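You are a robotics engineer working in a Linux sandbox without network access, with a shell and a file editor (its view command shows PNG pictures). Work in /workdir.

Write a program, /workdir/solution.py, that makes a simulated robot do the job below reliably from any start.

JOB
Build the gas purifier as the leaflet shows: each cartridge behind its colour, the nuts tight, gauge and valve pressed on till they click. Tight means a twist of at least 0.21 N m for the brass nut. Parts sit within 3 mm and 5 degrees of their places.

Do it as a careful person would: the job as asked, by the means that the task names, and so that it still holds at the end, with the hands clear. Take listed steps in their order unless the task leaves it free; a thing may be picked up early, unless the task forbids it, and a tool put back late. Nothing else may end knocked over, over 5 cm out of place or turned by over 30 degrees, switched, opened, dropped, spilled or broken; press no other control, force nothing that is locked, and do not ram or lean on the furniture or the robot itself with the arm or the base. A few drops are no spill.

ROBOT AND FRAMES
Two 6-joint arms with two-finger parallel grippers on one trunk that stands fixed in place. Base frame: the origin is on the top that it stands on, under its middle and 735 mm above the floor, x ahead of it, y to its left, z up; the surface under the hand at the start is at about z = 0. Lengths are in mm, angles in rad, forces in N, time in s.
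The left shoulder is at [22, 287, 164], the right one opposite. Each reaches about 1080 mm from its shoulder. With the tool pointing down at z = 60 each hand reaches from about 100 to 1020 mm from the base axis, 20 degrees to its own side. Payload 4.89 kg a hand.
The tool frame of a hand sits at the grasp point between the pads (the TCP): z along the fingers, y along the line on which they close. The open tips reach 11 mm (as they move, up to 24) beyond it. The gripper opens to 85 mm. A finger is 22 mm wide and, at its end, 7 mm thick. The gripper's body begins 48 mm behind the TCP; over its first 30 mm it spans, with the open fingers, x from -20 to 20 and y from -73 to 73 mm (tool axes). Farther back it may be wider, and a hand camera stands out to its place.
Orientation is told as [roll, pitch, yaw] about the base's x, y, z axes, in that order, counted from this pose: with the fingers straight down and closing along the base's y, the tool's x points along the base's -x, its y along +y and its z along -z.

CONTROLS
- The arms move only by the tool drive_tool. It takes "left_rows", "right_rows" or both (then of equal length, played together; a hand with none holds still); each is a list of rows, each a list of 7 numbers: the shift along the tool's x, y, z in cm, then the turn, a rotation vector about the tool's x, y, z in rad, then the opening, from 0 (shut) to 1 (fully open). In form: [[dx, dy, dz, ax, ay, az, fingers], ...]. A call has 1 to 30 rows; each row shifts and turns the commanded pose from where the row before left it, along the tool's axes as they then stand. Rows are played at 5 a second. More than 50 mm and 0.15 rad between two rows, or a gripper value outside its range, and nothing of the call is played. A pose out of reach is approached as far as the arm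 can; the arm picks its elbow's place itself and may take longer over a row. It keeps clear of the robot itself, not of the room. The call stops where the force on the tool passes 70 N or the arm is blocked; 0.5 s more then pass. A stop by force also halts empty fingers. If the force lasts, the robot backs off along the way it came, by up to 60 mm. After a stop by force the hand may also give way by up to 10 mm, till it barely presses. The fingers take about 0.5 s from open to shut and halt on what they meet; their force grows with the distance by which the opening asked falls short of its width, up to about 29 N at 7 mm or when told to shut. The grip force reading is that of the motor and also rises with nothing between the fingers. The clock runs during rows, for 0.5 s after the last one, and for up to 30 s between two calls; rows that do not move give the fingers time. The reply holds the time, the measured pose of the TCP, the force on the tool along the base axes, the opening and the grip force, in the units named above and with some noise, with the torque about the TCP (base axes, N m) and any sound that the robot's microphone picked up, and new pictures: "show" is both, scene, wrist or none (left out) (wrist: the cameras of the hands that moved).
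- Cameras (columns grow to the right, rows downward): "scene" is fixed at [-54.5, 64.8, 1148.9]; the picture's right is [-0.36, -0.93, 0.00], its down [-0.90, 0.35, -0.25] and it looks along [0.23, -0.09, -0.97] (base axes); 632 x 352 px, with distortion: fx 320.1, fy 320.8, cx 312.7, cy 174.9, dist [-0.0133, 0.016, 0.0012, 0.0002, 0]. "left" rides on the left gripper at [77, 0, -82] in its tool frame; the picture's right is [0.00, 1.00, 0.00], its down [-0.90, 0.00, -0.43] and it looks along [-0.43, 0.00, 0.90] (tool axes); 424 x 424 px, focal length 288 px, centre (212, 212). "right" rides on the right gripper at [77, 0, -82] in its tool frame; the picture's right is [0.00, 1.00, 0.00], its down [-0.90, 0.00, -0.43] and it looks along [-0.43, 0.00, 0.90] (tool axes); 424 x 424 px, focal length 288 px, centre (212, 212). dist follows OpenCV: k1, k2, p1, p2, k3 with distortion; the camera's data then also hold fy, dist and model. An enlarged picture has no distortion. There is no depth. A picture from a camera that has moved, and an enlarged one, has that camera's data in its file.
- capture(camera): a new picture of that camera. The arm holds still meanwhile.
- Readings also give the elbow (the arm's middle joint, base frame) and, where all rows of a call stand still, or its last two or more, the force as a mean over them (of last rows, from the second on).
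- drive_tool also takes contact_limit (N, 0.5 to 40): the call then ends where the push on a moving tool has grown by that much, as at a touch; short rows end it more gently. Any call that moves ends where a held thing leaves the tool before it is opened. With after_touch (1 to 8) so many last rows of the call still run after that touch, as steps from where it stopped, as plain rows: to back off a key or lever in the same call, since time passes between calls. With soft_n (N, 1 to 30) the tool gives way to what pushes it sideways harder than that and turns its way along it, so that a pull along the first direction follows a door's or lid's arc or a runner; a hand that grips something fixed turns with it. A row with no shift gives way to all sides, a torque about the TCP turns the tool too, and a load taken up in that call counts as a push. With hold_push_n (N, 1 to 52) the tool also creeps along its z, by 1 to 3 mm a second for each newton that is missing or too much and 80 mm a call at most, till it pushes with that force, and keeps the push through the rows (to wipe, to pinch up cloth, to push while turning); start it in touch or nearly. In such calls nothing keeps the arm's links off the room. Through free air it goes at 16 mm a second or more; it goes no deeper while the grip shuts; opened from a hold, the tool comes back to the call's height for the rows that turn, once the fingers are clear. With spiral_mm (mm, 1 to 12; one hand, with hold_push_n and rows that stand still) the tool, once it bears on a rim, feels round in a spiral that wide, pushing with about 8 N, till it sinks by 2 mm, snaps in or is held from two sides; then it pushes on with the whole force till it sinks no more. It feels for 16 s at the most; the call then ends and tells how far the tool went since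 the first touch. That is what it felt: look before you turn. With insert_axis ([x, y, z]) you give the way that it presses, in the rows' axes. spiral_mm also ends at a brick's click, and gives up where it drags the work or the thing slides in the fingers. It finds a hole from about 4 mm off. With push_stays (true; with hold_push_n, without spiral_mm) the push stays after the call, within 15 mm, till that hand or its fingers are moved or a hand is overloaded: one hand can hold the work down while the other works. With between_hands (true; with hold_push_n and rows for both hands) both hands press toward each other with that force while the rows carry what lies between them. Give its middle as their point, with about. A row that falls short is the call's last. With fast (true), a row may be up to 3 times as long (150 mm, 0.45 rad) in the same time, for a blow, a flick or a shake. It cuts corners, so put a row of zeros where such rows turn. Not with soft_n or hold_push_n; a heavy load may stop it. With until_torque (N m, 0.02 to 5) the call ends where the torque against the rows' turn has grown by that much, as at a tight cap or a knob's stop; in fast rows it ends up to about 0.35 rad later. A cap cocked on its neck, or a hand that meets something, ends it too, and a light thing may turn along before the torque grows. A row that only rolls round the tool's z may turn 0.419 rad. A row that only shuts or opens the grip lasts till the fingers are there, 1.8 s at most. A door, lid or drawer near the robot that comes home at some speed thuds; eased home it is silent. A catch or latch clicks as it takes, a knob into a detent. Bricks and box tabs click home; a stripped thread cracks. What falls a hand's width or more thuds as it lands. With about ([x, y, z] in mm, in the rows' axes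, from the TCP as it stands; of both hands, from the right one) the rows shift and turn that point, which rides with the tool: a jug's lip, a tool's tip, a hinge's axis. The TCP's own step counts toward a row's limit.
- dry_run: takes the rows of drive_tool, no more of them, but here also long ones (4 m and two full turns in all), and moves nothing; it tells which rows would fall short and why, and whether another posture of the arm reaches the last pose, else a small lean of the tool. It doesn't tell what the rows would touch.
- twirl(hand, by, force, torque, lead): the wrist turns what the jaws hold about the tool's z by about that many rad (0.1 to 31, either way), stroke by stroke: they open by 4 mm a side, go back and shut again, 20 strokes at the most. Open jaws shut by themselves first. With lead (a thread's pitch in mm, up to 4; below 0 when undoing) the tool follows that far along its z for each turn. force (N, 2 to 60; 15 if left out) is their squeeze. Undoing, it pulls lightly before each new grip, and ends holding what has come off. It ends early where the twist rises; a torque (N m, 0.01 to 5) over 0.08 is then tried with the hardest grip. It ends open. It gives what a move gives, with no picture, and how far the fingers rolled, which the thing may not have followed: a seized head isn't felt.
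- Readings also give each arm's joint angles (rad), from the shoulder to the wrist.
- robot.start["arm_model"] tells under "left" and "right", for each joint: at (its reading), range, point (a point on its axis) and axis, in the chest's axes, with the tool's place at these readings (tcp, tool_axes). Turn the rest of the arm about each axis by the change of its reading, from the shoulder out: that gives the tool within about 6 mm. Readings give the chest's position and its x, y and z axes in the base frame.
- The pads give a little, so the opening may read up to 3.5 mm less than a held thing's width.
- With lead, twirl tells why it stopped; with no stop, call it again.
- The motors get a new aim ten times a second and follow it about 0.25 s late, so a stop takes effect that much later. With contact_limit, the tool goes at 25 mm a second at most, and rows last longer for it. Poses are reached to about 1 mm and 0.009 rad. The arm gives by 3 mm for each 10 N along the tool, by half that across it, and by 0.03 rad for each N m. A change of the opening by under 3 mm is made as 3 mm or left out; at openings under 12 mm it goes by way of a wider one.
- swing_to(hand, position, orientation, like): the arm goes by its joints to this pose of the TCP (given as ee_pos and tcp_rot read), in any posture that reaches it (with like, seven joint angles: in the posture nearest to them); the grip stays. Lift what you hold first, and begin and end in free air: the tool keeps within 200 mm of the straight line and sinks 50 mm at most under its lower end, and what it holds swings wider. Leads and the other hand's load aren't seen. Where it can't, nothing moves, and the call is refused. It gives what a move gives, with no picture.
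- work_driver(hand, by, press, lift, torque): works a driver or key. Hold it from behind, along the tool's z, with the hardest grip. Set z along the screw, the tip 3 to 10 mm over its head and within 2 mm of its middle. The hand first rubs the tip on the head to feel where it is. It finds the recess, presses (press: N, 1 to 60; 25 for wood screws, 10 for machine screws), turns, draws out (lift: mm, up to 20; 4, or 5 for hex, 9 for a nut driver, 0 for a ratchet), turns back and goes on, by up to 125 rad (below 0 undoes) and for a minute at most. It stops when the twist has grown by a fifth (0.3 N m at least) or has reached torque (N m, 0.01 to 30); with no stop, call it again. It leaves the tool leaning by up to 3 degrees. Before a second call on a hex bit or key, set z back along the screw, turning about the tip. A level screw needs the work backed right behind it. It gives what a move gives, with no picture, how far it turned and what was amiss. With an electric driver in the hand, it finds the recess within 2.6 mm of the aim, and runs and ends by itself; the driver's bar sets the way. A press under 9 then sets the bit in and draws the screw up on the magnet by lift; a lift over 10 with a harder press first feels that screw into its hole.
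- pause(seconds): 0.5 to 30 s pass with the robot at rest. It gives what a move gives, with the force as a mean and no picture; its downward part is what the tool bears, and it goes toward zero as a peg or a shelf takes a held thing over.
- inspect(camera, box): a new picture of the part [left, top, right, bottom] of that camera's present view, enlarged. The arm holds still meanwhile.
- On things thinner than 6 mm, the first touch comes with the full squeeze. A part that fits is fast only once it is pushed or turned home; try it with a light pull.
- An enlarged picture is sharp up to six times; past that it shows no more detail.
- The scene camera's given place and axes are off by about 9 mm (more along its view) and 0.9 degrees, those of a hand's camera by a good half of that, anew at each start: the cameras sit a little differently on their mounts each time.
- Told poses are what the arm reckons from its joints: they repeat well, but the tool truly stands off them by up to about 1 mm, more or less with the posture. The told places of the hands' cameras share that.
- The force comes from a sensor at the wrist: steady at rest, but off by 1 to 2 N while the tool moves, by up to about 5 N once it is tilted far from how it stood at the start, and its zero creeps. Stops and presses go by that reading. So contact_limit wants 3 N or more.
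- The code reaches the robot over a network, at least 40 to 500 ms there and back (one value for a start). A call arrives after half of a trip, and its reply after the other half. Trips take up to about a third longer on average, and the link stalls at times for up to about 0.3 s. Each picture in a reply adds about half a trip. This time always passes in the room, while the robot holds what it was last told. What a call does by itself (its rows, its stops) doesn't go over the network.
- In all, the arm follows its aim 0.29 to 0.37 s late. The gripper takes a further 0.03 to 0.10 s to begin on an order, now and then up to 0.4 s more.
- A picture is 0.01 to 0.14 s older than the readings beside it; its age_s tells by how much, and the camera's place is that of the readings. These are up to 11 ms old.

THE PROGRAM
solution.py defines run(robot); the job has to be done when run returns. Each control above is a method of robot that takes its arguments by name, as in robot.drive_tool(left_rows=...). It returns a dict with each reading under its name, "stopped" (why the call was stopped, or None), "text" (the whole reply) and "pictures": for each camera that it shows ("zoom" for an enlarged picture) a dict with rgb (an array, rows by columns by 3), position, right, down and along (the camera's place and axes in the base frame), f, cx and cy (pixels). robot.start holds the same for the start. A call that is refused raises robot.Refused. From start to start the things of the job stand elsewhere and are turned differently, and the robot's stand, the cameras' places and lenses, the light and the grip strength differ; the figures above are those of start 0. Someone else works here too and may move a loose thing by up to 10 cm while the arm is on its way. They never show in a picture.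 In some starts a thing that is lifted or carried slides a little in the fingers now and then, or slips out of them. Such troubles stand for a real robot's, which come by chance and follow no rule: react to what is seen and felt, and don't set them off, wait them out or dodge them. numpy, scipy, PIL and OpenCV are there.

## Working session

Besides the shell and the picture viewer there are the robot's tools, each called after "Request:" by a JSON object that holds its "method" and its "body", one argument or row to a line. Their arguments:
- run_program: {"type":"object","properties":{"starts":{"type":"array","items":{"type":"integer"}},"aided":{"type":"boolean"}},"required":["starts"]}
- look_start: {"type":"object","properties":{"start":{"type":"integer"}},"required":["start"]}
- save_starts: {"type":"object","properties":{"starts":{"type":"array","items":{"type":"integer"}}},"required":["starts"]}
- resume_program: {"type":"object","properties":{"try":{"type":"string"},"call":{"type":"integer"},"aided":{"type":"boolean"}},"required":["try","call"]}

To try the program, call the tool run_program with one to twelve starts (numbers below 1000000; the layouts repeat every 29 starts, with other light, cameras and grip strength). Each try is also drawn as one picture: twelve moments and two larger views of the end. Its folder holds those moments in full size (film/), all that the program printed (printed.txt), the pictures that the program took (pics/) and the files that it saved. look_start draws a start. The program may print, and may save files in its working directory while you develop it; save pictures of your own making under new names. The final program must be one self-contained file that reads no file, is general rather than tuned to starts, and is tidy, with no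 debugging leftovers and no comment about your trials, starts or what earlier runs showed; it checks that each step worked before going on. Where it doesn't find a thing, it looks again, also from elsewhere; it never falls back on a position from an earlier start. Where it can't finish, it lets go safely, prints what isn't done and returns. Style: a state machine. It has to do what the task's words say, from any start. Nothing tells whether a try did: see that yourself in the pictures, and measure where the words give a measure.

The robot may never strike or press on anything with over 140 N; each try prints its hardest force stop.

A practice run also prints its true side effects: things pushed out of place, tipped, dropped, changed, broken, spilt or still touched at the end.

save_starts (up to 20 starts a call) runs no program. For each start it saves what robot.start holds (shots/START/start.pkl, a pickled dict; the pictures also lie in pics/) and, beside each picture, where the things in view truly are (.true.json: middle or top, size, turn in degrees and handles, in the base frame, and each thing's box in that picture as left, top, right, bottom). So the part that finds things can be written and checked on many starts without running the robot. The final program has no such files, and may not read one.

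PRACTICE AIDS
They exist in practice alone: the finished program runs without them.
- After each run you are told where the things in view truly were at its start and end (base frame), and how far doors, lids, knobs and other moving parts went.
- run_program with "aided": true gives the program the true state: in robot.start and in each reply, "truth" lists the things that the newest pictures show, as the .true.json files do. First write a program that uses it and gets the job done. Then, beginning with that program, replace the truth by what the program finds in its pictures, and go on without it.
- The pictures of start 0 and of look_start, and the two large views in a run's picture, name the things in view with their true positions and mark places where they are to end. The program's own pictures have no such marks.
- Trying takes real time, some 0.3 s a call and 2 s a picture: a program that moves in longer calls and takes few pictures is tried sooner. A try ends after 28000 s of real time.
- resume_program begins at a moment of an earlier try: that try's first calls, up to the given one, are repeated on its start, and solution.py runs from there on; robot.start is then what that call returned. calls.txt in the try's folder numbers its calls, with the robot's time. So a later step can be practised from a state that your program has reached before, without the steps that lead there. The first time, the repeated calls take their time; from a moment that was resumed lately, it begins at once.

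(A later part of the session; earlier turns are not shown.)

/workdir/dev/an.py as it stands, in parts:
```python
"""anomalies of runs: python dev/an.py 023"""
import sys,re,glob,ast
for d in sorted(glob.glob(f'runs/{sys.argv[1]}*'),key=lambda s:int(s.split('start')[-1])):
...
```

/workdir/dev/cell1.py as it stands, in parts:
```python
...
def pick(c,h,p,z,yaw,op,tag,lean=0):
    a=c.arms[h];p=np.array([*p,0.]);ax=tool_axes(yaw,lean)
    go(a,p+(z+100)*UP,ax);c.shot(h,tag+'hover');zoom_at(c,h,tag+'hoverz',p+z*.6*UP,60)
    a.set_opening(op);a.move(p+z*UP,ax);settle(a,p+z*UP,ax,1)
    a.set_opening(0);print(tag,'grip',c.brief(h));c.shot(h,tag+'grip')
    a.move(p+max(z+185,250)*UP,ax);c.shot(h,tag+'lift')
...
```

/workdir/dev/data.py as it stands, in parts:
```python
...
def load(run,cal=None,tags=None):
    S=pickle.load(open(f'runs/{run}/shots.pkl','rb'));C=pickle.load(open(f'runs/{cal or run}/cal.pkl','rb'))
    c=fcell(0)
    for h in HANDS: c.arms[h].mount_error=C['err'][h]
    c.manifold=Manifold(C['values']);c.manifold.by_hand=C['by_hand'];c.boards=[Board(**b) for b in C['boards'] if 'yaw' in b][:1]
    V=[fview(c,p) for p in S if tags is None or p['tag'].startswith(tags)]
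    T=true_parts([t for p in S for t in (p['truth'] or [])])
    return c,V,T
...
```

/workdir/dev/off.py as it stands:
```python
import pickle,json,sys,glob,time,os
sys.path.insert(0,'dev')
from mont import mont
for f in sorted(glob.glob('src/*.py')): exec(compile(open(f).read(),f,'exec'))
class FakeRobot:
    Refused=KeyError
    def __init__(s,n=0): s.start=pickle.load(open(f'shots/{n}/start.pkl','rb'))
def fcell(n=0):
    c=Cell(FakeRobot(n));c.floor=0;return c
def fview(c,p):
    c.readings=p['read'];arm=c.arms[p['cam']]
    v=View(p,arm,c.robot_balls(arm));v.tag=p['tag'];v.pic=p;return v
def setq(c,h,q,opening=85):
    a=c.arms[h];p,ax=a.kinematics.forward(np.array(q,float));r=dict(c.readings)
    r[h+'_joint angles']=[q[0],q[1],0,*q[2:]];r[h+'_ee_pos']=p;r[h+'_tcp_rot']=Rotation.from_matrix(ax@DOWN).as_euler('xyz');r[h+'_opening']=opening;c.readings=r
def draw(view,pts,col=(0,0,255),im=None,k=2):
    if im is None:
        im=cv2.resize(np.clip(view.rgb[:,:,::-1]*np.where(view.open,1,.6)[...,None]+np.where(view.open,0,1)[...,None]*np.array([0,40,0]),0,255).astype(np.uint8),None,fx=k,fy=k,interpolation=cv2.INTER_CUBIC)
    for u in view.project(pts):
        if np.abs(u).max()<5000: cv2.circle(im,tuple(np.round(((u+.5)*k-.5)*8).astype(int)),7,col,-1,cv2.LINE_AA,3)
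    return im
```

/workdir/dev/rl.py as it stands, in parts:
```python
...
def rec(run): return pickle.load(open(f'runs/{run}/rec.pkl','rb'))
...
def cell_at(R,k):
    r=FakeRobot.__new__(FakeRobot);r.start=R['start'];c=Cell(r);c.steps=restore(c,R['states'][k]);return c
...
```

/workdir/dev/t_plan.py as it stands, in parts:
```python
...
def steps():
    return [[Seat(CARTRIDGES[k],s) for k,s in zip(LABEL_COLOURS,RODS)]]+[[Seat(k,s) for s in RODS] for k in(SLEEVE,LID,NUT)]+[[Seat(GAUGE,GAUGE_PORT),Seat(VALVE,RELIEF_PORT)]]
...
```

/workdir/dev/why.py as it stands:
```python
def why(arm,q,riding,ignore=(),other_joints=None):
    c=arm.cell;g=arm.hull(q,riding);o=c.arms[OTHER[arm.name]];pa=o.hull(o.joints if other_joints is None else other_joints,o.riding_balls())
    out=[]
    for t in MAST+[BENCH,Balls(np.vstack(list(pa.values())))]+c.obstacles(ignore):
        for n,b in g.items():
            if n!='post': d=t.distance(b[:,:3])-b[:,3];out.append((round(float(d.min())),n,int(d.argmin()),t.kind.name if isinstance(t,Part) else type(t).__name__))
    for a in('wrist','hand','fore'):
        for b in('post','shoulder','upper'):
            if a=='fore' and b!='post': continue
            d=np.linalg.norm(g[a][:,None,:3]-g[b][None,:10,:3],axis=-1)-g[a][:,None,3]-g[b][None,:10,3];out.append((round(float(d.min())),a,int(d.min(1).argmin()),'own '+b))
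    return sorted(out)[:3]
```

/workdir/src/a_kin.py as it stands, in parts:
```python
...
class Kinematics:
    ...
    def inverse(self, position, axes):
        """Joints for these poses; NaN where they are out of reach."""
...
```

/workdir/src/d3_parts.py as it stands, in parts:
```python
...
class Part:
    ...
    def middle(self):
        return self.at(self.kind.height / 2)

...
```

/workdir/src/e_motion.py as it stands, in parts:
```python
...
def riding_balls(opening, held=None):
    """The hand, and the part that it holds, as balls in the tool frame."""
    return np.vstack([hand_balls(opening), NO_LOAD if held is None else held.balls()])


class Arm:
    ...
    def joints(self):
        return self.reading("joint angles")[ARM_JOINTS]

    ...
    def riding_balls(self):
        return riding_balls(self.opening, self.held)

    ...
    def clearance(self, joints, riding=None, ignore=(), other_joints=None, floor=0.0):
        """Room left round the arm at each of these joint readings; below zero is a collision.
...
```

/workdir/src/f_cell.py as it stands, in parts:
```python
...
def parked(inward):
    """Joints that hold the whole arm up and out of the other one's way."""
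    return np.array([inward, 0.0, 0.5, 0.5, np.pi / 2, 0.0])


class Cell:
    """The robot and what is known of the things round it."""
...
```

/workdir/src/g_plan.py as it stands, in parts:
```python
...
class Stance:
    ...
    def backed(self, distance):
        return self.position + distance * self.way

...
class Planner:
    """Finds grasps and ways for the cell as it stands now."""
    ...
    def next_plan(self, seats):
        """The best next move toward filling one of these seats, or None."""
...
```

Request:
{"method": "run_program", "body": {
  "starts": [7,15,20,21,24,23,22,19,2,9],
  "aided": true
}}

```text
start 7: the program ran to its end; ended at 462 s after 180 calls; force stops 0; side effects: none; picture: runs/024_start7/film.png
truly, at the start (base frame, mm): drying cartridge middle [357.0, 244.0, 42.0], turned -52.0 degrees; column sleeve middle [185.0, -126.0, 50.0], turned -37.0 degrees; column lid middle [314.0, -439.0, 11.0], turned 116.0 degrees; oxygen cartridge middle [225.0, 259.0, 42.0], turned 30.0 degrees; column sleeve middle [164.0, 90.0, 50.0], turned 41.0 degrees; column lid middle [304.0, -352.0, 11.0], turned -53.0 degrees; carbon cartridge middle [255.0, 84.0, 42.0], turned -5.0 degrees; column sleeve middle [412.0, 168.0, 50.0], turned -9.0 degrees; column lid middle [394.0, -192.0, 11.0], turned 101.0 degrees; brass nut middle [171.0, -262.0, 9.0], turned -15.0 degrees; brass nut middle [238.0, -344.0, 9.0], turned -99.0 degrees; brass nut middle [149.0, -313.0, 9.0], turned -98.0 degrees; pressure gauge middle [361.0, -274.0, 18.0], turned 167.0 degrees; relief valve middle [472.0, -359.0, 14.0], turned 45.0 degrees; purifier leaflet middle [578.0, -81.0, 133.0], turned -89.0 degrees; pellet case middle [620.0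, -470.0, 9.0], turned -8.0 degrees
truly, at the end (base frame, mm): drying cartridge middle [303.0, 9.0, 80.0], turned -97.0 degrees; column sleeve middle [185.0, -126.0, 50.0], turned -37.0 degrees; column lid middle [314.0, -439.0, 11.0], turned 116.0 degrees; oxygen cartridge middle [304.0, -70.0, 80.0], turned 61.0 degrees; column lid middle [304.0, -352.0, 11.0], turned -53.0 degrees; carbon cartridge middle [255.0, 84.0, 42.0], turned -5.0 degrees; column sleeve middle [412.0, 168.0, 50.0], turned -9.0 degrees; column lid middle [394.0, -192.0, 11.0], turned 101.0 degrees; brass nut middle [171.0, -262.0, 9.0], turned -15.0 degrees; brass nut middle [238.0, -344.0, 9.0], turned -99.0 degrees; brass nut middle [149.0, -313.0, 9.0], turned -98.0 degrees; pressure gauge middle [361.0, -274.0, 18.0], turned 167.0 degrees; relief valve middle [472.0, -359.0, 14.0], turned 45.0 degrees
Not done: carbon cartridge, sleeve, sleeve, sleeve, lid, lid, lid, brass nut, brass nut, brass nut, relief valve, gauge.

start 15: the program did not end by itself; ended at 160 s after 66 calls; force stops 0; side effects: none; picture: runs/024_start15/film.png
truly, at the start (base frame, mm): drying cartridge middle [313.0, 258.0, 42.0], turned 164.0 degrees; column sleeve middle [394.0, -80.0, 50.0], turned -17.0 degrees; column lid middle [241.0, -524.0, 11.0], turned -23.0 degrees; oxygen cartridge middle [207.0, 310.0, 42.0], turned -101.0 degrees; column sleeve middle [78.0, 51.0, 50.0], turned -2.0 degrees; carbon cartridge middle [151.0, 61.0, 42.0], turned -67.0 degrees; column sleeve middle [323.0, 118.0, 50.0], turned 75.0 degrees; column lid middle [322.0, -479.0, 11.0], turned -70.0 degrees; brass nut middle [343.0, -290.0, 9.0], turned -57.0 degrees; brass nut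 middle [136.0, -324.0, 9.0], turned -61.0 degrees; brass nut middle [197.0, -368.0, 9.0], turned -125.0 degrees; pressure gauge middle [285.0, -269.0, 18.0], turned -90.0 degrees; relief valve middle [458.0, -348.0, 20.0], turned -95.0 degrees; purifier leaflet middle [551.0, -94.0, 133.0], turned -88.0 degrees
truly, at the end (base frame, mm): drying cartridge middle [313.0, 258.0, 42.0], turned 164.0 degrees; column sleeve middle [394.0, -80.0, 50.0], turned -17.0 degrees; column lid middle [241.0, -524.0, 11.0], turned -23.0 degrees; oxygen cartridge middle [207.0, 310.0, 42.0], turned -101.0 degrees; column sleeve middle [78.0, 51.0, 50.0], turned -2.0 degrees; column lid middle [331.0, -375.0, 11.0], turned 104.0 degrees; carbon cartridge middle [151.0, 61.0, 42.0], turned -67.0 degrees; column sleeve middle [323.0, 118.0, 50.0], turned 75.0 degrees; column lid middle [322.0, -479.0, 11.0], turned -70.0 degrees; brass nut middle [343.0, -290.0, 9.0], turned -57.0 degrees; brass nut middle [136.0, -324.0, 9.0], turned -61.0 degrees; brass nut middle [197.0, -368.0, 9.0], turned -125.0 degrees; pressure gauge middle [285.0, -269.0, 18.0], turned -90.0 degrees; purifier leaflet middle [551.0, -94.0, 133.0], turned -88.0 degrees

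start 20: the program ran to its end; ended at 444 s after 200 calls; force stops 0; side effects: none; picture: runs/024_start20/film.png
truly, at the start (base frame, mm): drying cartridge middle [314.0, 270.0, 42.0], turned -60.0 degrees; column sleeve middle [403.0, 3.0, 50.0], turned -81.0 degrees; column lid middle [110.0, -22.0, 11.0], turned -161.0 degrees; oxygen cartridge middle [365.0, 465.0, 42.0], turned 162.0 degrees; column sleeve middle [372.0, 90.0, 50.0], turned 173.0 degrees; column lid middle [110.0, -228.0, 11.0], turned -39.0 degrees; carbon cartridge middle [133.0, 194.0, 42.0], turned -155.0 degrees; column sleeve middle [167.0, 284.0, 50.0], turned 151.0 degrees; column lid middle [381.0, -104.0, 11.0], turned 64.0 degrees; brass nut middle [292.0, -171.0, 9.0], turned -112.0 degrees; brass nut middle [249.0, -256.0, 9.0], turned -100.0 degrees; brass nut middle [199.0, -211.0, 9.0], turned -67.0 degrees; pressure gauge middle [314.0, -260.0, 18.0], turned -71.0 degrees; relief valve middle [445.0, -171.0, 14.0], turned 92.0 degrees; purifier leaflet middle [568.0, 87.0, 133.0], turned -96.0 degrees
truly, at the end (base frame, mm): drying cartridge middle [304.0, 109.0, 80.0], turned 16.0 degrees; column sleeve middle [303.0, 110.0, 80.0], turned -7.0 degrees; column lid middle [110.0, -22.0, 11.0], turned -161.0 degrees; oxygen cartridge middle [303.0, 30.0, 80.0], turned -79.0 degrees; column sleeve middle [372.0, 90.0, 50.0], turned 173.0 degrees; column lid middle [110.0, -228.0, 11.0], turned -39.0 degrees; carbon cartridge middle [304.0, -50.0, 80.0], turned 174.0 degrees; column sleeve middle [304.0, 29.0, 80.0], turned 120.0 degrees; column lid middle [381.0, -104.0, 11.0], turned 64.0 degrees; brass nut middle [292.0, -171.0, 9.0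], turned -112.0 degrees; brass nut middle [249.0, -256.0, 9.0], turned -100.0 degrees; brass nut middle [199.0, -211.0, 9.0], turned -67.0 degrees; pressure gauge middle [314.0, -260.0, 18.0], turned -71.0 degrees; relief valve middle [445.0, -171.0, 14.0], turned 92.0 degrees
Not done: sleeve, lid, lid, lid, brass nut, brass nut, brass nut, relief valve, gauge.

start 21: the program ran to its end; ended at 1433 s after 490 calls; force stops 0; side effects: none; picture: runs/024_start21/film.png
truly, at the start (base frame, mm): drying cartridge middle [304.0, 373.0, 42.0], turned -94.0 degrees; column sleeve middle [422.0, 249.0, 50.0], turned 162.0 degrees; column lid middle [147.0, -256.0, 11.0], turned 165.0 degrees; oxygen cartridge middle [296.0, 597.0, 42.0], turned -112.0 degrees; column sleeve middle [164.0, 234.0, 50.0], turned 15.0 degrees; column lid middle [147.0, 106.0, 11.0], turned -86.0 degrees; carbon cartridge middle [212.0, 352.0, 42.0], turned -105.0 degrees; column sleeve middle [374.0, 449.0, 50.0], turned 150.0 degrees; column lid middle [357.0, -320.0, 11.0], turned -48.0 degrees; brass nut middle [161.0, -24.0, 9.0], turned -115.0 degrees; brass nut middle [339.0, -77.0, 9.0], turned 5.0 degrees; brass nut middle [202.0, -106.0, 9.0], turned -52.0 degrees; pressure gauge middle [293.0, -141.0, 18.0], turned -78.0 degrees; relief valve middle [405.0, -63.0, 20.0], turned -117.0 degrees; purifier leaflet middle [585.0, 158.0, 133.0], turned -86.0 degrees; pellet case middle [620.0, -270.0, 9.0], turned -8.0 degrees
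truly, at the end (base frame, mm): drying cartridge middle [304.0, 210.0, 80.0], turned -91.0 degrees; column sleeve middle [304.0, 210.0, 80.0], turned 147.0 degrees; column lid middle [304.0, 130.0, 133.0], turned -166.0 degrees; oxygen cartridge middle [304.0, 130.0, 80.0], turned -22.0 degrees; column sleeve middle [304.0, 131.0, 80.0], turned -45.0 degrees; column lid middle [304.0, 210.0, 133.0], turned -113.0 degrees; carbon cartridge middle [304.0, 51.0, 80.0], turned -105.0 degrees; column sleeve middle [304.0, 51.0, 80.0], turned 45.0 degrees; column lid middle [304.0, 50.0, 133.0], turned 24.0 degrees; brass nut middle [304.0, 130.0, 152.0], turned -150.0 degrees; brass nut middle [304.0, 210.0, 152.0], turned -4.0 degrees; brass nut middle [304.0, 50.0, 152.0], turned -111.0 degrees; pressure gauge middle [240.0, 170.0, 53.0], turned -108.0 degrees; relief valve middle [240.0, 90.0, 55.0], turned -117.0 degrees
truly, parts that move: brown sample box lid flap turns from 90 (shut) to 0 (open) degrees: 0 at the start, 0 to 0 on the way, 0 at the end
The purifier is built.

start 24: the program ran to its end; ended at 34 s after 1 calls; force stops 0; side effects: none; picture: runs/024_start24/film.png
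truly, at the start (base frame, mm): drying cartridge middle [179.0, 80.0, 42.0], turned -75.0 degrees; column sleeve middle [312.0, 190.0, 50.0], turned 31.0 degrees; column lid middle [355.0, -458.0, 11.0], turned -3.0 degrees; oxygen cartridge middle [92.0, 167.0, 42.0], turned -118.0 degrees; column sleeve middle [357.0, 1.0, 50.0], turned 102.0 degrees; column lid middle [328.0, -223.0, 11.0], turned 77.0 degrees; carbon cartridge middle [82.0, -178.0, 42.0], turned -103.0 degrees; column sleeve middle [245.0, -2.0, 50.0], turned -146.0 degrees; column lid middle [368.0, -328.0, 11.0], turned -84.0 degrees; brass nut middle [291.0, -395.0, 9.0], turned -121.0 degrees; brass nut middle [215.0, -424.0, 9.0], turned -99.0 degrees; brass nut middle [165.0, -522.0, 9.0], turned -79.0 degrees; pressure gauge middle [453.0, -387.0, 18.0], turned -91.0 degrees; relief valve middle [363.0, -528.0, 20.0], turned -111.0 degrees; purifier leaflet middle [531.0, -115.0, 133.0], turned -86.0 degrees
truly, at the end (base frame, mm): drying cartridge middle [179.0, 80.0, 42.0], turned -75.0 degrees; column sleeve middle [312.0, 190.0, 50.0], turned 31.0 degrees; column lid middle [355.0, -458.0, 11.0], turned -3.0 degrees; oxygen cartridge middle [92.0, 167.0, 42.0], turned -118.0 degrees; column sleeve middle [357.0, 1.0, 50.0], turned 102.0 degrees; column lid middle [328.0, -223.0, 11.0], turned 77.0 degrees; carbon cartridge middle [82.0, -178.0, 42.0], turned -103.0 degrees; column sleeve middle [245.0, -2.0, 50.0], turned -146.0 degrees; column lid middle [368.0, -328.0, 11.0], turned -84.0 degrees; brass nut middle [291.0, -395.0, 9.0], turned -121.0 degrees; brass nut middle [215.0, -424.0, 9.0], turned -99.0 degrees; brass nut middle [165.0, -522.0, 9.0], turned -79.0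 degrees; pressure gauge middle [453.0, -387.0, 18.0], turned -91.0 degrees; relief valve middle [363.0, -528.0, 20.0], turned -111.0 degrees; purifier leaflet middle [531.0, -115.0, 133.0], turned -86.0 degrees
survey: the left arm cannot get out of the way
survey: the left arm cannot get out of the way
survey: the left arm cannot get out of the way
survey: the left arm cannot get out of the way
survey: the left arm cannot get out of the way
survey: the left arm cannot get out of the way
survey: the left arm cannot get out of the way
survey: the left arm cannot get out of the way
survey: the left arm cannot get out of the way
survey: the left arm cannot get out of the way
survey: the left arm cannot get out of the way
survey: the left arm cannot get out of the way
survey: the left arm cannot get out of the way
survey: the left arm cannot get out of the way
survey: the left arm cannot get out of the way
survey: the left arm cannot get out of the way
survey: the left arm cannot get out of the way
survey: the left arm cannot get out of the way
survey: the left arm cannot get out of the way
survey: the left arm cannot get out of the way
survey: the left arm cannot get out of the way
survey: the left arm cannot get out of the way
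survey: the left arm cannot get out of the way
survey: the left arm cannot get out of the way
survey: the left arm cannot get out of the way
survey: the left arm cannot get out of the way
survey: the left arm cannot get out of the way
survey: the left arm cannot get out of the way
survey: the left arm cannot get out of the way
survey: the left arm cannot get out of the way
the left arm cannot get out of the way
Not done: all of it.

start 23: the program ran to its end; ended at 442 s after 227 calls; force stops 0; side effects: gp sleeve0 on the floor; picture: runs/024_start23/film.png
truly, at the start (base frame, mm): drying cartridge middle [220.0, 6.0, 42.0], turned 22.0 degrees; column lid middle [578.0, 412.0, 11.0], turned 152.0 degrees; oxygen cartridge middle [250.0, -179.0, 42.0], turned -82.0 degrees; column sleeve middle [534.0, 13.0, 50.0], turned 102.0 degrees; column lid middle [582.0, 581.0, 11.0], turned 39.0 degrees; carbon cartridge middle [292.0, 17.0, 42.0], turned 77.0 degrees; column sleeve middle [388.0, -104.0, 50.0], turned 82.0 degrees; column lid middle [908.0, 406.0, 11.0], turned 32.0 degrees; brass nut middle [663.0, 201.0, 9.0], turned 82.0 degrees; brass nut middle [751.0, 197.0, 9.0], turned -170.0 degrees; brass nut middle [847.0, 314.0, 9.0], turned 28.0 degrees; pressure gauge middle [625.0, 355.0, 18.0], turned 44.0 degrees; relief valve middle [695.0, 450.0, 14.0], turned 80.0 degrees; purifier leaflet middle [279.0, 334.0, 133.0], turned 53.0 degrees
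truly, at the end (base frame, mm): drying cartridge middle [414.0, 137.0, 80.0], turned 22.0 degrees; column sleeve middle [1109.0, -184.0, -711.0], turned 50.0 degrees; column lid middle [578.0, 412.0, 11.0], turned 152.0 degrees; oxygen cartridge middle [471.0, 193.0, 80.0], turned -61.0 degrees; column sleeve middle [471.0, 193.0, 80.0], turned 132.0 degrees; column lid middle [582.0, 581.0, 11.0], turned 39.0 degrees; carbon cartridge middle [527.0, 250.0, 80.0], turned 77.0 degrees; column sleeve middle [414.0, 137.0, 80.0], turned 156.0 degrees; column lid middle [908.0, 406.0, 11.0], turned 32.0 degrees; brass nut middle [663.0, 201.0, 9.0], turned 82.0 degrees; brass nut middle [751.0, 197.0, 9.0], turned -170.0 degrees; brass nut middle [847.0, 314.0, 9.0], turned 28.0 degrees; pressure gauge middle [625.0, 355.0, 18.0], turned 44.0 degrees; relief valve middle [695.0, 450.0, 14.0], turned 80.0 degrees
carry: the sleeve slipped out of the fingers
Not done: sleeve, lid, lid, lid, brass nut, brass nut, brass nut, relief valve, gauge.

start 22: the program ran to its end; ended at 910 s after 461 calls; force stops 0; side effects: none; picture: runs/024_start22/film.png
truly, at the start (base frame, mm): drying cartridge middle [169.0, 2.0, 42.0], turned 75.0 degrees; column sleeve middle [402.0, 87.0, 50.0], turned 150.0 degrees; column lid middle [382.0, 4.0, 11.0], turned 72.0 degrees; oxygen cartridge middle [189.0, 165.0, 42.0], turned -118.0 degrees; column sleeve middle [62.0, 106.0, 50.0], turned -57.0 degrees; column lid middle [395.0, -278.0, 11.0], turned -79.0 degrees; carbon cartridge middle [328.0, 101.0, 42.0], turned -102.0 degrees; column sleeve middle [443.0, 348.0, 50.0], turned -33.0 degrees; column lid middle [70.0, -195.0, 11.0], turned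 -87.0 degrees; brass nut middle [243.0, -310.0, 9.0], turned -117.0 degrees; pressure gauge middle [306.0, -380.0, 18.0], turned -128.0 degrees; relief valve middle [435.0, -395.0, 14.0], turned -130.0 degrees; pellet case middle [620.0, -520.0, 9.0], turned -8.0 degrees; brown sample box lid flap middle [704.0, -570.0, 2.0], turned to 0.0 degrees (shut 90.0, open 0.0); purifier leaflet middle [580.0, -113.0, 133.0], turned -96.0 degrees; wafer case middle [620.0, -640.0, 9.0], turned 6.0 degrees
truly, at the end (base frame, mm): drying cartridge middle [304.0, -40.0, 80.0], turned 59.0 degrees; column sleeve middle [304.0, -119.0, 80.0], turned 165.0 degrees; column lid middle [304.0, -39.0, 134.0], turned 132.0 degrees; oxygen cartridge middle [304.0, -121.0, 80.0], turned -133.0 degrees; column sleeve middle [305.0, -200.0, 80.0], turned -86.0 degrees; column lid middle [304.0, -120.0, 134.0], turned -19.0 degrees; carbon cartridge middle [304.0, -200.0, 80.0], turned -132.0 degrees; column sleeve middle [304.0, -39.0, 80.0], turned -48.0 degrees; column lid middle [304.0, -200.0, 134.0], turned -102.0 degrees; brass nut middle [243.0, -310.0, 9.0], turned -117.0 degrees; brass nut middle [160.0, -366.0, 9.0], turned 163.0 degrees; brass nut middle [201.0, -460.0, 9.0], turned 108.0 degrees; pressure gauge middle [306.0, -380.0, 18.0], turned -128.0 degrees; relief valve middle [435.0, -395.0, 14.0], turned -130.0 degrees
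truly, parts that move: brown sample box lid flap turns from 90 (shut) to 0 (open) degrees: 0 at the start, 0 to 0 on the way, 0 at the end; brown sample box right lid wing turns from 90 (shut) to 0 (open) degrees: 0 at the start, 0 to 0 on the way, 0 at the end
approach: the right arm did not reach its aim: it fell short
approach: the right arm did not reach its aim: it fell short
approach: the right arm did not reach its aim: it fell short
approach: the right arm did not reach its aim: it fell short
approach: the right arm did not reach its aim: it fell short
approach: the right arm did not reach its aim: it fell short
approach: the right arm did not reach its aim: it fell short
approach: the right arm did not reach its aim: it fell short
approach: the right arm did not reach its aim: it fell short
approach: the right arm did not reach its aim: it fell short
approach: the right arm did not reach its aim: it fell short
approach: the right arm did not reach its aim: it fell short
approach: the right arm did not reach its aim: it fell short
approach: the right arm did not reach its aim: it fell short
approach: the right arm did not reach its aim: it fell short
approach: the right arm did not reach its aim: it fell short
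approach: the right arm did not reach its aim: it fell short
approach: the right arm did not reach its aim: it fell short
approach: the right arm did not reach its aim: it fell short
approach: the right arm did not reach its aim: it fell short
approach: the right arm did not reach its aim: it fell short
approach: the right arm did not reach its aim: it fell short
approach: the right arm did not reach its aim: it fell short
approach: the right arm did not reach its aim: it fell short
approach: the right arm did not reach its aim: it fell short
Not done: brass nut, brass nut, brass nut, relief valve, gauge.

start 19: the program ran to its end; ended at 815 s after 457 calls; force stops 0; side effects: none; picture: runs/024_start19/film.png
truly, at the start (base frame, mm): drying cartridge middle [183.0, 132.0, 42.0], turned -57.0 degrees; column sleeve middle [180.0, -129.0, 50.0], turned 22.0 degrees; column lid middle [272.0, -277.0, 11.0], turned 87.0 degrees; oxygen cartridge middle [355.0, 208.0, 42.0], turned 23.0 degrees; column sleeve middle [177.0, 201.0, 50.0], turned -156.0 degrees; column lid middle [216.0, -448.0, 11.0], turned -153.0 degrees; carbon cartridge middle [301.0, 183.0, 42.0], turned -71.0 degrees; column sleeve middle [430.0, -35.0, 50.0], turned 77.0 degrees; column lid middle [445.0, -525.0, 11.0], turned -57.0 degrees; brass nut middle [172.0, -211.0, 9.0], turned -70.0 degrees; brass nut middle [146.0, -290.0, 9.0], turned -93.0 degrees; pressure gauge middle [382.0, -301.0, 18.0], turned -67.0 degrees; relief valve middle [408.0, -364.0, 20.0], turned -117.0 degrees; purifier leaflet middle [598.0, 7.0, 133.0], turned -88.0 degrees
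truly, at the end (base frame, mm): drying cartridge middle [304.0, 10.0, 80.0], turned -88.0 degrees; column sleeve middle [303.0, 10.0, 80.0], turned 22.0 degrees; column lid middle [304.0, -150.0, 134.0], turned 87.0 degrees; oxygen cartridge middle [305.0, -70.0, 80.0], turned 9.0 degrees; column sleeve middle [304.0, -70.0, 80.0], turned -171.0 degrees; column lid middle [304.0, 10.0, 134.0], turned -108.0 degrees; carbon cartridge middle [304.0, -150.0, 80.0], turned 154.0 degrees; column sleeve middle [303.0, -150.0, 80.0], turned 152.0 degrees; column lid middle [304.0, -70.0, 134.0], turned 32.0 degrees; brass nut middle [172.0, -211.0, 9.0], turned -70.0 degrees; brass nut middle [79.0, -299.0, 9.0], turned 144.0 degrees; brass nut middle [146.0, -290.0, 9.0], turned -93.0 degrees; pressure gauge middle [382.0, -301.0, 18.0], turned -67.0 degrees; relief valve middle [408.0, -364.0, 20.0], turned -117.0 degrees
truly, parts that move: brown sample box lid flap turns from 90 (shut) to 0 (open) degrees: 0 at the start, 0 to 0 on the way, 0 at the end
approach: the right arm did not reach its aim: it fell short
approach: the right arm did not reach its aim: it fell short
approach: the right arm did not reach its aim: it fell short
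approach: the right arm did not reach its aim: it fell short
approach: the right arm did not reach its aim: it fell short
approach: the right arm did not reach its aim: it fell short
approach: the right arm did not reach its aim: it fell short
approach: the right arm did not reach its aim: it fell short
approach: the right arm did not reach its aim: it fell short
approach: the right arm did not reach its aim: it fell short
approach: the right arm did not reach its aim: it fell short
approach: the right arm did not reach its aim: it fell short
approach: the right arm did not reach its aim: it fell short
approach: the right arm did not reach its aim: it fell short
approach: the right arm did not reach its aim: it fell short
approach: the right arm did not reach its aim: it fell short
approach: the right arm did not reach its aim: it fell short
approach: the right arm did not reach its aim: it fell short
approach: the right arm did not reach its aim: it fell short
approach: the right arm did not reach its aim: it fell short
approach: the right arm did not reach its aim: it fell short
approach: the right arm did not reach its aim: it fell short
approach: the right arm did not reach its aim: it fell short
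approach: the right arm did not reach its aim: it fell short
approach: the right arm did not reach its aim: it fell short
Not done: brass nut, brass nut, brass nut, relief valve, gauge.

start 2: the program ran to its end; ended at 1359 s after 514 calls; force stops 0; side effects: none; picture: runs/024_start2/film.png
truly, at the start (base frame, mm): drying cartridge middle [320.0, 140.0, 42.0], turned -15.0 degrees; column sleeve middle [416.0, 22.0, 50.0], turned -170.0 degrees; column lid middle [118.0, -39.0, 11.0], turned -177.0 degrees; oxygen cartridge middle [271.0, 270.0, 42.0], turned 89.0 degrees; column sleeve middle [163.0, 173.0, 50.0], turned 98.0 degrees; column lid middle [408.0, -58.0, 11.0], turned -157.0 degrees; carbon cartridge middle [174.0, 76.0, 42.0], turned -90.0 degrees; column sleeve middle [392.0, 252.0, 50.0], turned -53.0 degrees; column lid middle [342.0, -505.0, 11.0], turned 63.0 degrees; brass nut middle [348.0, -236.0, 9.0], turned -102.0 degrees; brass nut middle [266.0, -328.0, 9.0], turned 50.0 degrees; brass nut middle [312.0, -418.0, 9.0], turned -100.0 degrees; pressure gauge middle [411.0, -290.0, 18.0], turned -92.0 degrees; relief valve middle [378.0, -399.0, 20.0], turned -75.0 degrees; purifier leaflet middle [566.0, -138.0, 133.0], turned -91.0 degrees; pellet case middle [620.0, -470.0, 9.0], turned -8.0 degrees
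truly, at the end (base frame, mm): drying cartridge middle [304.0, 10.0, 80.0], turned -14.0 degrees; column sleeve middle [304.0, -151.0, 80.0], turned -156.0 degrees; column lid middle [304.0, -70.0, 133.0], turned -148.0 degrees; oxygen cartridge middle [304.0, -70.0, 80.0], turned 119.0 degrees; column sleeve middle [304.0, -71.0, 80.0], turned 113.0 degrees; column lid middle [304.0, 11.0, 133.0], turned 97.0 degrees; carbon cartridge middle [303.0, -150.0, 80.0], turned -179.0 degrees; column sleeve middle [304.0, 10.0, 80.0], turned -68.0 degrees; column lid middle [304.0, -150.0, 133.0], turned 153.0 degrees; brass nut middle [304.0, -150.0, 152.0], turned 140.0 degrees; brass nut middle [304.0, 10.0, 152.0], turned 55.0 degrees; brass nut middle [304.0, -70.0, 152.0], turned -114.0 degrees; pressure gauge middle [240.0, -30.0, 53.0], turned -32.0 degrees; relief valve middle [240.0, -110.0, 55.0], turned -45.0 degrees
The purifier is built.

start 9: the program ran to its end; ended at 1417 s after 572 calls; force stops 0; side effects: none; picture: runs/024_start9/film.png
truly, at the start (base frame, mm): drying cartridge middle [192.0, 35.0, 42.0], turned -58.0 degrees; column sleeve middle [73.0, -92.0, 50.0], turned -179.0 degrees; column lid middle [168.0, -34.0, 11.0], turned -21.0 degrees; oxygen cartridge middle [311.0, 265.0, 42.0], turned 56.0 degrees; column sleeve middle [306.0, 90.0, 50.0], turned 54.0 degrees; column lid middle [501.0, -409.0, 11.0], turned -128.0 degrees; carbon cartridge middle [216.0, 96.0, 42.0], turned -83.0 degrees; column sleeve middle [400.0, 26.0, 50.0], turned -168.0 degrees; column lid middle [379.0, -218.0, 11.0], turned -140.0 degrees; brass nut middle [118.0, -222.0, 9.0], turned -62.0 degrees; brass nut middle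 [239.0, -390.0, 9.0], turned -118.0 degrees; brass nut middle [290.0, -477.0, 9.0], turned -125.0 degrees; pressure gauge middle [311.0, -342.0, 18.0], turned -122.0 degrees; relief valve middle [323.0, -409.0, 14.0], turned 163.0 degrees; purifier leaflet middle [575.0, -93.0, 133.0], turned -99.0 degrees; pellet case middle [620.0, -520.0, 9.0], turned -8.0 degrees
truly, at the end (base frame, mm): drying cartridge middle [304.0, -39.0, 80.0], turned -73.0 degrees; column sleeve middle [303.0, -40.0, 80.0], turned 150.0 degrees; column lid middle [304.0, -41.0, 133.0], turned -6.0 degrees; oxygen cartridge middle [305.0, -120.0, 80.0], turned 26.0 degrees; column sleeve middle [304.0, -120.0, 80.0], turned 54.0 degrees; column lid middle [303.0, -121.0, 133.0], turned -53.0 degrees; carbon cartridge middle [304.0, -200.0, 80.0], turned 98.0 degrees; column sleeve middle [304.0, -200.0, 80.0], turned -168.0 degrees; column lid middle [304.0, -200.0, 133.0], turned -49.0 degrees; brass nut middle [304.0, -200.0, 152.0], turned -130.0 degrees; brass nut middle [304.0, -40.0, 152.0], turned 65.0 degrees; brass nut middle [304.0, -120.0, 152.0], turned -94.0 degrees; pressure gauge middle [240.0, -80.0, 53.0], turned -2.0 degrees; relief valve middle [240.0, -160.0, 55.0], turned 178.0 degrees
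truly, parts that move: brown sample box lid flap turns from 90 (shut) to 0 (open) degrees: 0 at the start, 0 to 0 on the way, 0 at the end
The purifier is built.
```

```bash
cd /workdir; sed -i 's/    print(.\\n.\.join(out))/    seen={};out=[o for o in out if seen.setdefault(k:=re.sub(r"[-\\d.]+","",o),[]).append(1) or len(seen[k])<=int(os.environ.get("N",3))]\n    print("\\n".join(out))/; s/^import sys,re/import os,sys,re/' dev/an.py; python dev/an.py 024 | cut -c1-190; tail -3 runs/024_start15/log.txt | cut -c1-300;  tail -3 runs/024_start15/printed.txt; tail -2 runs/024_start15/calls.txt
```

```text
== runs/024_start2 t1355
0 t0 s0 survey>CHOOSE cpu52 views 18 man [304.81,-69.15,0.0] boards [([473.0,-135.0],-0.02)] nut[349.4,-234.6,0.0] nut[313.4,-417.4,0.0] nut[266.6,-328.0,0.0] lid[344.2,-
   s40 seated d[-0.5,0.1,-1.1] sh0.85 err [0.7,0.2,-0.6] tilt 0 | err [0.2,0.3,-1.8] tilt 0
   s60 resting None sh0.26 err [-0.2,-0.4,0.0] tilt 0 |
173 t363 s59 approach>CHOOSE cpu0 sleeve[162.8,172.6,0.0] lost [] last sleeve[163.0,175.7,0.0]
   s119 resting None sh0.54 err [-1.6,0.3,0.0] tilt 0 |
429 t1249 s118 approach>CHOOSE cpu0 gauge[409.4,-289.7,0.0] lost [] last gauge[409.0,-289.5,0.0]
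   s122 resting None sh0.49 err [-1.7,0.6,0.0] tilt 0 |
436 t1256 s121 approach>CHOOSE cpu0 gauge[409.3,-289.4,0.0] lost [] last gauge[410.5,-289.5,0.0]
   s129 seated d[0.2,-0.1,-1.8] sh0.51 err [-0.4,0.2,-0.6] tilt 0 | err [-0.2,0.1,-2.4] tilt 0
513 t1355 s136 choose>WITHDRAW cpu0
== runs/024_start7 t429
0 t0 s0 survey>CHOOSE cpu47 views 18 man [302.95,-70.37,-0.0] boards [([483.0,-79.0],0.02)] nut[170.8,-262.6,0.0] nut[148.0,-313.4,0.0] lid[392.5,-192.5,0.0] lid[315.5,-4
39 t60 s18 search>CHOOSE cpu1 target [480.0,-56.0,25.0] last sleeve[410.8,166.3,0.0] missing ['sleeve']
42 t94 s19 search>CHOOSE cpu1 target [480.0,40.0,25.0] last sleeve[410.8,166.3,0.0] missing ['sleeve']
44 t97 s20 search>CHOOSE cpu1 target [64.0,-24.0,25.0] last sleeve[410.8,166.3,0.0] missing ['sleeve']
166 drive_tool 410.2 stopped in row 10 (right hand): it sank and bears again,or is held from two sides ['the right tool went since the first touch: [-0.2,0.5,-0.3]']
   s64 seated d[-0.2,-0.0,-0.9] sh0.86 err [0.6,1.0,-0.9] tilt 0 | err [0.3,1.0,-1.8] tilt 0
175 t422 s66 search>CHOOSE cpu1 target [192.0,40.0,25.0] last sleeve[184.3,-123.7,0.0] missing []
179 t429 s68 choose>WITHDRAW cpu66
== runs/024_start9 t1413
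0 t0 s0 survey>CHOOSE cpu51 views 18 man [304.45,-120.6,-0.0] boards [([485.0,-78.0],6.12)] nut[118.6,-222.6,0.0] carbon[216.0,96.0,0.0] lid[501.8,-408.5,0.0] sleeve[401.
39 t62 s18 search>CHOOSE cpu1 target [480.0,-88.0,25.0] last nut[240.0,-390.6,0.0] missing ['sleeve']
42 t98 s19 search>CHOOSE cpu1 target [448.0,-280.0,25.0] last nut[240.0,-390.6,0.0] missing ['sleeve']
44 t104 s20 search>CHOOSE cpu1 target [64.0,8.0,25.0] last sleeve[74.5,-90.2,0.0] missing []
231 drive_tool 436.0 stopped in row 10 (right hand): it sank and bears again,or is held from two sides ['the right tool went since the first touch: [-3.4,1.5,0.5]']
   s88 resting None sh0.17 err [-0.0,-0.1,-0.5] tilt 0 |
282 t505 s87 approach>CHOOSE cpu0 lid[379.0,-218.1,0.0] lost [] last lid[381.5,-218.2,0.0]
   s90 resting None sh0.14 err [2.5,-0.2,-0.5] tilt 0 |
289 t532 s90 approach>CHOOSE cpu0 lid[381.5,-218.2,0.0] lost [] last lid[381.5,-220.0,0.0]
   s129 resting None sh0.84 err [1.7,0.8,0.0] tilt 0 |
471 t1282 s128 approach>CHOOSE cpu0 gauge[312.7,-341.2,0.0] lost [] last gauge[312.0,-342.5,0.0]
   s131 resting d[-1.3,1.3,0.0] sh0.41 err [1.0,-0.5,0.0] tilt 0 | err [-0.3,0.8,0.0] tilt 0
   s136 seated d[0.1,-0.0,-0.9] sh0.50 err [0.6,0.3,-1.2] tilt 0 | err [0.7,0.2,-2.1] tilt 0
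   s140 held None sh1.0 err [-0.1,-0.2,0.7] tilt 0 |
571 t1413 s147 choose>WITHDRAW cpu0
== runs/024_start15 t67
0 t0 s0 survey>CHOOSE cpu50 views 18 man [302.38,-69.57,0.0] boards [([456.0,-93.0],0.05)] nut[342.6,-289.4,0.0] lid[242.2,-523.0,0.0] lid[322.2,-477.8,0.0] lid[329.8,-37
== runs/024_start19 t809
0 t0 s0 survey>CHOOSE cpu49 views 18 man [303.63,-69.63,-0.0] boards [([504.0,3.0],0.04)] carbon[300.0,182.5,0.0] lid[272.0,-276.5,0.0] lid[443.5,-524.0,0.0] lid[217.5,-4
   s64 resting None sh0.33 err [0.8,0.7,0.0] tilt 0 |
202 t394 s64 approach>CHOOSE cpu0 sleeve[430.8,-34.3,0.0] lost [] last sleeve[432.0,-32.7,0.0]
   s67 resting None sh0.28 err [-0.7,0.1,0.0] tilt 0 |
206 t397 s66 approach>CHOOSE cpu0 sleeve[429.3,-34.9,0.0] lost [] last sleeve[437.2,-34.8,0.0]
   s69 resting d[-7.6,0.1,0.0] sh0.53 err [7.2,0.2,0.0] tilt 0 | err [-0.4,0.3,0.0] tilt 0
   s74 seated d[-0.7,-0.0,-1.1] sh0.64 err [1.0,-0.1,-0.6] tilt 0 | err [0.2,-0.1,-1.8] tilt 0
310 drive_tool 557.6  ["right hand out of reach,approached as far as the arm can: row 2 (row 2: the arm would meet the robot's body; short by 8.0 mm and 0.0 rad)"]
305 t541 approach TROUBLE the right arm did not reach its aim: it fell short
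310 t558 s94 recover>CHOOSE cpu0
316 drive_tool 567.1  ["right hand out of reach,approached as far as the arm can: row 2 (row 2: the arm would meet the robot's body; short by 8.0 mm and 0.0 rad)"]
312 t560 approach TROUBLE the right arm did not reach its aim: it fell short
316 t567 s95 recover>CHOOSE cpu0
322 drive_tool 577.7  ["right hand out of reach,approached as far as the arm can: row 2 (row 2: the arm would meet the robot's body; short by 8.0 mm and 0.0 rad)"]
318 t569 approach TROUBLE the right arm did not reach its aim: it fell short
322 t578 s96 recover>CHOOSE cpu0
456 t809 s118 choose>WITHDRAW cpu0
== runs/024_start20 t411
0 t0 s0 survey>CHOOSE cpu49 views 17 man [303.49,29.4,0.0] boards [([475.0,95.0],6.19)] nut[290.6,-172.0,0.0] nut[198.6,-212.0,0.0] lid[110.2,-229.0,0.0] nut[249.4,-257.4
   s50 seated d[-0.0,-0.3,-1.1] sh0.85 err [-0.2,0.8,-1.3] tilt 0 | err [-0.2,0.5,-2.4] tilt 0
   s52 resting None sh0.26 err [-0.1,-1.0,0.0] tilt 0 |
143 t312 s51 approach>CHOOSE cpu0 sleeve[402.9,2.0,0.0] lost [] last sleeve[402.7,3.7,0.0]
   s61 resting d[-1.2,3.4,0.0] sh0.35 err [-0.5,-0.5,0.0] tilt 0 | err [-1.6,2.9,0.0] tilt 0
   s63 held d[-0.0,0.1,0.2] ax[0.001,-0.003,-0.0] sh1.0 err [-0.3,2.6,-0.2] tilt 0 | err [-0.4,2.7,0.0] tilt 0
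   s64 held d[-0.1,0.2,1.0] ax[0.002,-0.006,0.0] sh1.0 err [-0.6,2.5,0.3] tilt 1 | err [-0.6,2.7,1.3] tilt 1
192 drive_tool 402.7 stopped in row 10 (right hand): it sank and bears again,or is held from two sides ['the right tool went since the first touch: [-1.4,1.6,-7.9]']
   s65 held d[-0.1,0.4,0.7] ax[0.003,-0.012,-0.0] sh1.0 err [-0.7,2.5,0.4] tilt 1 | err [-0.8,2.9,1.1] tilt 1
199 t411 s67 choose>WITHDRAW cpu55
== runs/024_start21 t1425
0 t0 s0 survey>CHOOSE cpu52 views 17 man [304.19,130.68,-0.0] boards [([492.0,149.0],0.09)] nut[201.4,-106.8,0.0] nut[161.4,-24.0,0.0] lid[355.5,-319.5,0.0] lid[147.0,-25
   s55 resting None sh0.35 err [1.3,0.2,0.0] tilt 0 |
167 t409 s55 approach>CHOOSE cpu0 sleeve[423.3,249.2,0.0] lost [] last sleeve[425.5,251.3,0.0]
   s63 resting None sh0.31 err [-1.0,2.7,0.0] tilt 0 |
195 t458 s63 approach>CHOOSE cpu0 sleeve[163.0,236.7,0.0] lost [] last sleeve[161.5,248.3,0.0]
   s65 resting None sh0.32 err [-2.5,14.3,0.0] tilt 0 |
199 t463 s65 approach>CHOOSE cpu0 sleeve[161.5,248.3,0.0] lost [] last sleeve[159.7,234.2,0.0]
   s115 resting d[-2.0,0.5,0.0] sh0.49 err [0.0,-0.5,0.0] tilt 0 | err [-2.0,0.0,0.0] tilt 0
489 t1425 s127 choose>WITHDRAW cpu0
== runs/024_start22 t906
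0 t0 s0 survey>CHOOSE cpu55 views 18 man [304.37,-120.06,-0.0] boards [([491.0,-102.0],6.17)] nut[244.0,-310.6,0.0] lid[71.0,-194.5,0.0] lid[394.5,-280.0,0.0] nut[201.4,-
   s49 held d[0.1,0.1,-2.2] ax[-0.007,-0.007,-0.0] sh1.0 err [0.5,-0.5,1.3] tilt 1 | err [0.7,-0.3,-0.9] tilt 1
   s50 held d[0.1,0.1,-2.2] ax[-0.006,-0.006,0.0] sh1.0 err [0.3,-0.5,1.1] tilt 0 | err [0.4,-0.4,-1.1] tilt 0
   s88 resting None sh0.00 err [0.0,-0.6,-0.5] tilt 0 |
294 t523 s88 approach>CHOOSE cpu0 nut[160.0,-366.6,0.0] lost ['nut[160.0,-366.6,0.0]'] last gauge[306.5,-381.0,0.0]
299 t537 s90 search>CHOOSE cpu1 target [160.0,-367.0,25.0] last nut[160.0,-365.4,0.0] missing []
   s93 resting None sh0.64 err [-0.5,0.4,-0.5] tilt 0 |
303 t547 s92 approach>CHOOSE cpu0 nut[159.5,-365.6,0.0] lost [] last nut[160.0,-365.2,0.0]
314 drive_tool 571.5  ["right hand out of reach,approached as far as the arm can: row 1 (row 1: the arm would meet the robot's body; short by 18.0 mm and 0.0 rad)"]
310 t560 approach TROUBLE the right arm did not reach its aim: it fell short
314 t572 s96 recover>CHOOSE cpu0
320 drive_tool 582.8  ["right hand out of reach,approached as far as the arm can: row 1 (row 1: the arm would meet the robot's body; short by 14.0 mm and 0.0 rad)"]
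316 t573 approach TROUBLE the right arm did not reach its aim: it fell short
320 t583 s97 recover>CHOOSE cpu0
326 drive_tool 595.1  ["right hand out of reach,approached as far as the arm can: row 1 (row 1: the arm would meet the robot's body; short by 19.0 mm and 0.0 rad)"]
322 t585 approach TROUBLE the right arm did not reach its aim: it fell short
326 t595 s98 recover>CHOOSE cpu0
460 t906 s120 choose>WITHDRAW cpu0
== runs/024_start23 t435
135 drive_tool 255.4 stopped in row 12 (right hand): the held thing left the tool ['heard: thud']
134 t252 carry TROUBLE the sleeve slipped out of the fingers
137 drive_tool 257.5  ['heard: thud,thud']
135 t255 s42 recover>CHOOSE cpu0
138 drive_tool 259.4  ['heard: thud']
137 t258 s42 search>CHOOSE cpu0 target [422.0,108.0,25.0] last valve[693.8,470.3,11.5][-0.0,-0.995,0.1] missing ['sleeve']
139 t259 s43 search>CHOOSE cpu0 target [422.0,108.0,25.0] last valve[693.8,470.3,11.5][-0.0,-0.995,0.1] missing ['sleeve']
141 t263 s44 search>CHOOSE cpu0 target [288.0,168.0,25.0] last valve[693.8,470.3,11.5][-0.0,-0.995,0.1] missing ['sleeve']
   s58 resting d[-11.5,-13.0,0.0] sh0.66 err [11.3,13.7,0.0] tilt 0 | err [-0.1,0.6,0.0] tilt 0
226 t435 s74 choose>WITHDRAW cpu0
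== runs/024_start24 t0
0 t0 survey TROUBLE the left arm cannot get out of the way
0 t0 s0 recover>SURVEY cpu0
0 t0 survey TROUBLE the left arm cannot get out of the way
0 t0 s0 recover>SURVEY cpu0
0 t0 survey TROUBLE the left arm cannot get out of the way
0 t0 s0 recover>SURVEY cpu0
0 t0 s0 survey>CHOOSE cpu50 views 18 man [302.38, -69.57, 0.0] boards [([456.0, -93.0], 0.05)] nut[342.6, -289.4, 0.0] lid[242.2, -523.0, 0.0] lid[322.2, -477.8, 0.0] lid[329.8, -375.5, 0.0] carbon[149.5, 61.5, 0.0] sleeve[393.5, -80.7, 0.0] nut[197.4, -368.0, 0.0] nut[134.6, -324.0, 0.0] oxygen[204
39 t67 s18 choose>CALIBRATE cpu0 
65 160.1 s drive_tool
66 160.3 s inspect
```

```bash
cd /workdir && ls -la runs/024_start15 | head -12; cat > /tmp/t.py <<'E'
exec(open('dev/rl.py').read());exec(open('dev/why.py').read())
R=rec('024_start24');r=FakeRobot.__new__(FakeRobot);r.start=R['start'];c=Cell(r)
for h,a in c.arms.items():
    print(h,a.joints,a.position,a.clearance(a.joints),why(a,a.joints,a.riding_balls()))
    q=parked(a.joints[0]);print(a.clearance(q),why(a,q,a.riding_balls()))
print(np.round(sorted([(pickle.load(open(f,'rb'))['left_joint angles'][0]) for f in glob.glob('shots/*/start.pkl')]),2))
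print(np.round(sorted([(pickle.load(open(f,'rb'))['right_joint angles'][0]) for f in glob.glob('shots/*/start.pkl')]),2))
print([(f.split('/')[1],pickle.load(open(f,'rb'))['left_joint angles'][0]) for f in glob.glob('shots/*/start.pkl') if pickle.load(open(f,'rb'))['left_joint angles'][0]>.5])
for run,k in(('024_start19',-2),('024_start22',-2)):
    R=rec(run);c=cell_at(R,k);st=[s for s in c.steps[3] if not s.done];pl=Planner(c,[]).next_plan(st);a=pl.arm
    for d in(pl.pick.far,pl.pick.clear,0):
        q=a.kinematics.inverse(pl.pick.backed(d),pl.pick.axes);print(pl.part.middle.round(),q.round(2),pl.pick.way.round(2),why(a,q,riding_balls(50),[pl.part],pl.parking))
E
python /tmp/t.py; free -m; nproc
```

```text
total 1568
drwxr-xr-x  4 agent agent    4096 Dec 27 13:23 .
drwxr-xr-x 48 agent agent    4096 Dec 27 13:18 ..
-rw-r--r--  1 agent agent    1304 Jan  1  1970 calls.txt
drwxr-xr-x  2 agent agent    4096 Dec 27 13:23 film
-rw-r--r--  1 agent agent 1462043 Jan  1  1970 film.png
-rw-r--r--  1 agent agent     489 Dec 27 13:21 log.txt
drwxr-xr-x  2 agent agent    4096 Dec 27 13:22 pics
-rw-r--r--  1 agent agent       0 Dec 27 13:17 printed.txt
-rw-r--r--  1 agent agent  117326 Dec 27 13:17 solution.py
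left [0.721 0.143 1.353 1.496 1.571 0.721] [385.8 -44.6 371.4] [-128.90899688] [(-26, 'shoulder', 4, 'Box'), (-14, 'upper', 0, 'Box'), (175, 'upper', 13, 'Bar')]
[-128.90899688] [(-26, 'shoulder', 4, 'Box'), (-14, 'upper', 0, 'Box'), (135, 'wrist', 5, 'Box')]
right [-1.634 -0.258  1.74   1.482  1.571 -1.634] [ 170.3 -809.4  367.7] [76.76782791] [(184, 'upper', 13, 'Balls'), (239, 'wrist', 5, 'own upper'), (247, 'upper', 10, 'Box')]
[250.1] [(179, 'hand', 2, 'own upper'), (255, 'wrist', 5, 'own upper'), (281, 'fore', 0, 'own post')]
[-0.61 -0.4  -0.36 -0.35 -0.17 -0.14 -0.13 -0.1  -0.1  -0.1  -0.05 -0.05
 -0.04 -0.04 -0.02 -0.02  0.02  0.07  0.08  0.08  0.08  0.1   0.11  0.14
  0.22  0.22  0.23  0.23  0.28  0.29  0.37  0.41  0.44  0.45  0.5   0.72]
[-1.63 -1.22 -1.2  -0.9  -0.34 -0.22 -0.18 -0.14 -0.05 -0.03 -0.02  0.01
  0.01  0.02  0.08  0.08  0.08  0.1   0.1   0.14  0.16  0.17  0.19  0.2
  0.28  0.29  0.29  0.35  0.36  0.37  0.38  0.44  0.46  0.46  0.55  0.66]
[('24', 0.721)]
[  79. -299.    8.] [ 0.53 -0.51  2.53  1.54  1.69  2.92] [0.34 0.34 0.88] [(32, 'hand', 16, 'own shoulder'), (35, 'hand', 5, 'own upper'), (63, 'hand', 2, 'lid')]
[  79. -299.    8.] [ 0.5  -0.52  2.68  1.68  1.7   2.89] [0.34 0.34 0.88] [(15, 'hand', 0, 'own shoulder'), (19, 'hand', 0, 'own upper'), (29, 'hand', 33, 'brass nut')]
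[  79. -299.    8.] [ 0.48 -0.51  2.76  1.78  1.71  2.87] [0.34 0.34 0.88] [(6, 'hand', 0, 'own shoulder'), (8, 'wrist', 5, 'own upper'), (11, 'hand', 0, 'own upper')]
[ 159. -365.    8.] [-0.15 -0.5   2.54  1.57  1.77  2.77] [0.46 0.12 0.88] [(34, 'hand', 5, 'own shoulder'), (37, 'hand', 5, 'own upper'), (66, 'hand', 26, 'own post')]
[ 159. -365.    8.] [-0.21 -0.51  2.68  1.72  1.79  2.72] [0.46 0.12 0.88] [(19, 'hand', 7, 'own shoulder'), (21, 'hand', 7, 'own upper'), (34, 'wrist', 5, 'own upper')]
[ 159. -365.    8.] [-0.24 -0.49  2.77  1.83  1.8   2.69] [0.46 0.12 0.88] [(4, 'wrist', 5, 'own upper'), (11, 'hand', 0, 'own shoulder'), (13, 'hand', 26, 'own post')]
               total        used        free      shared  buff/cache   available
Mem:            3984         333        3227          13         646        3651
Swap:              0           0           0
2
```

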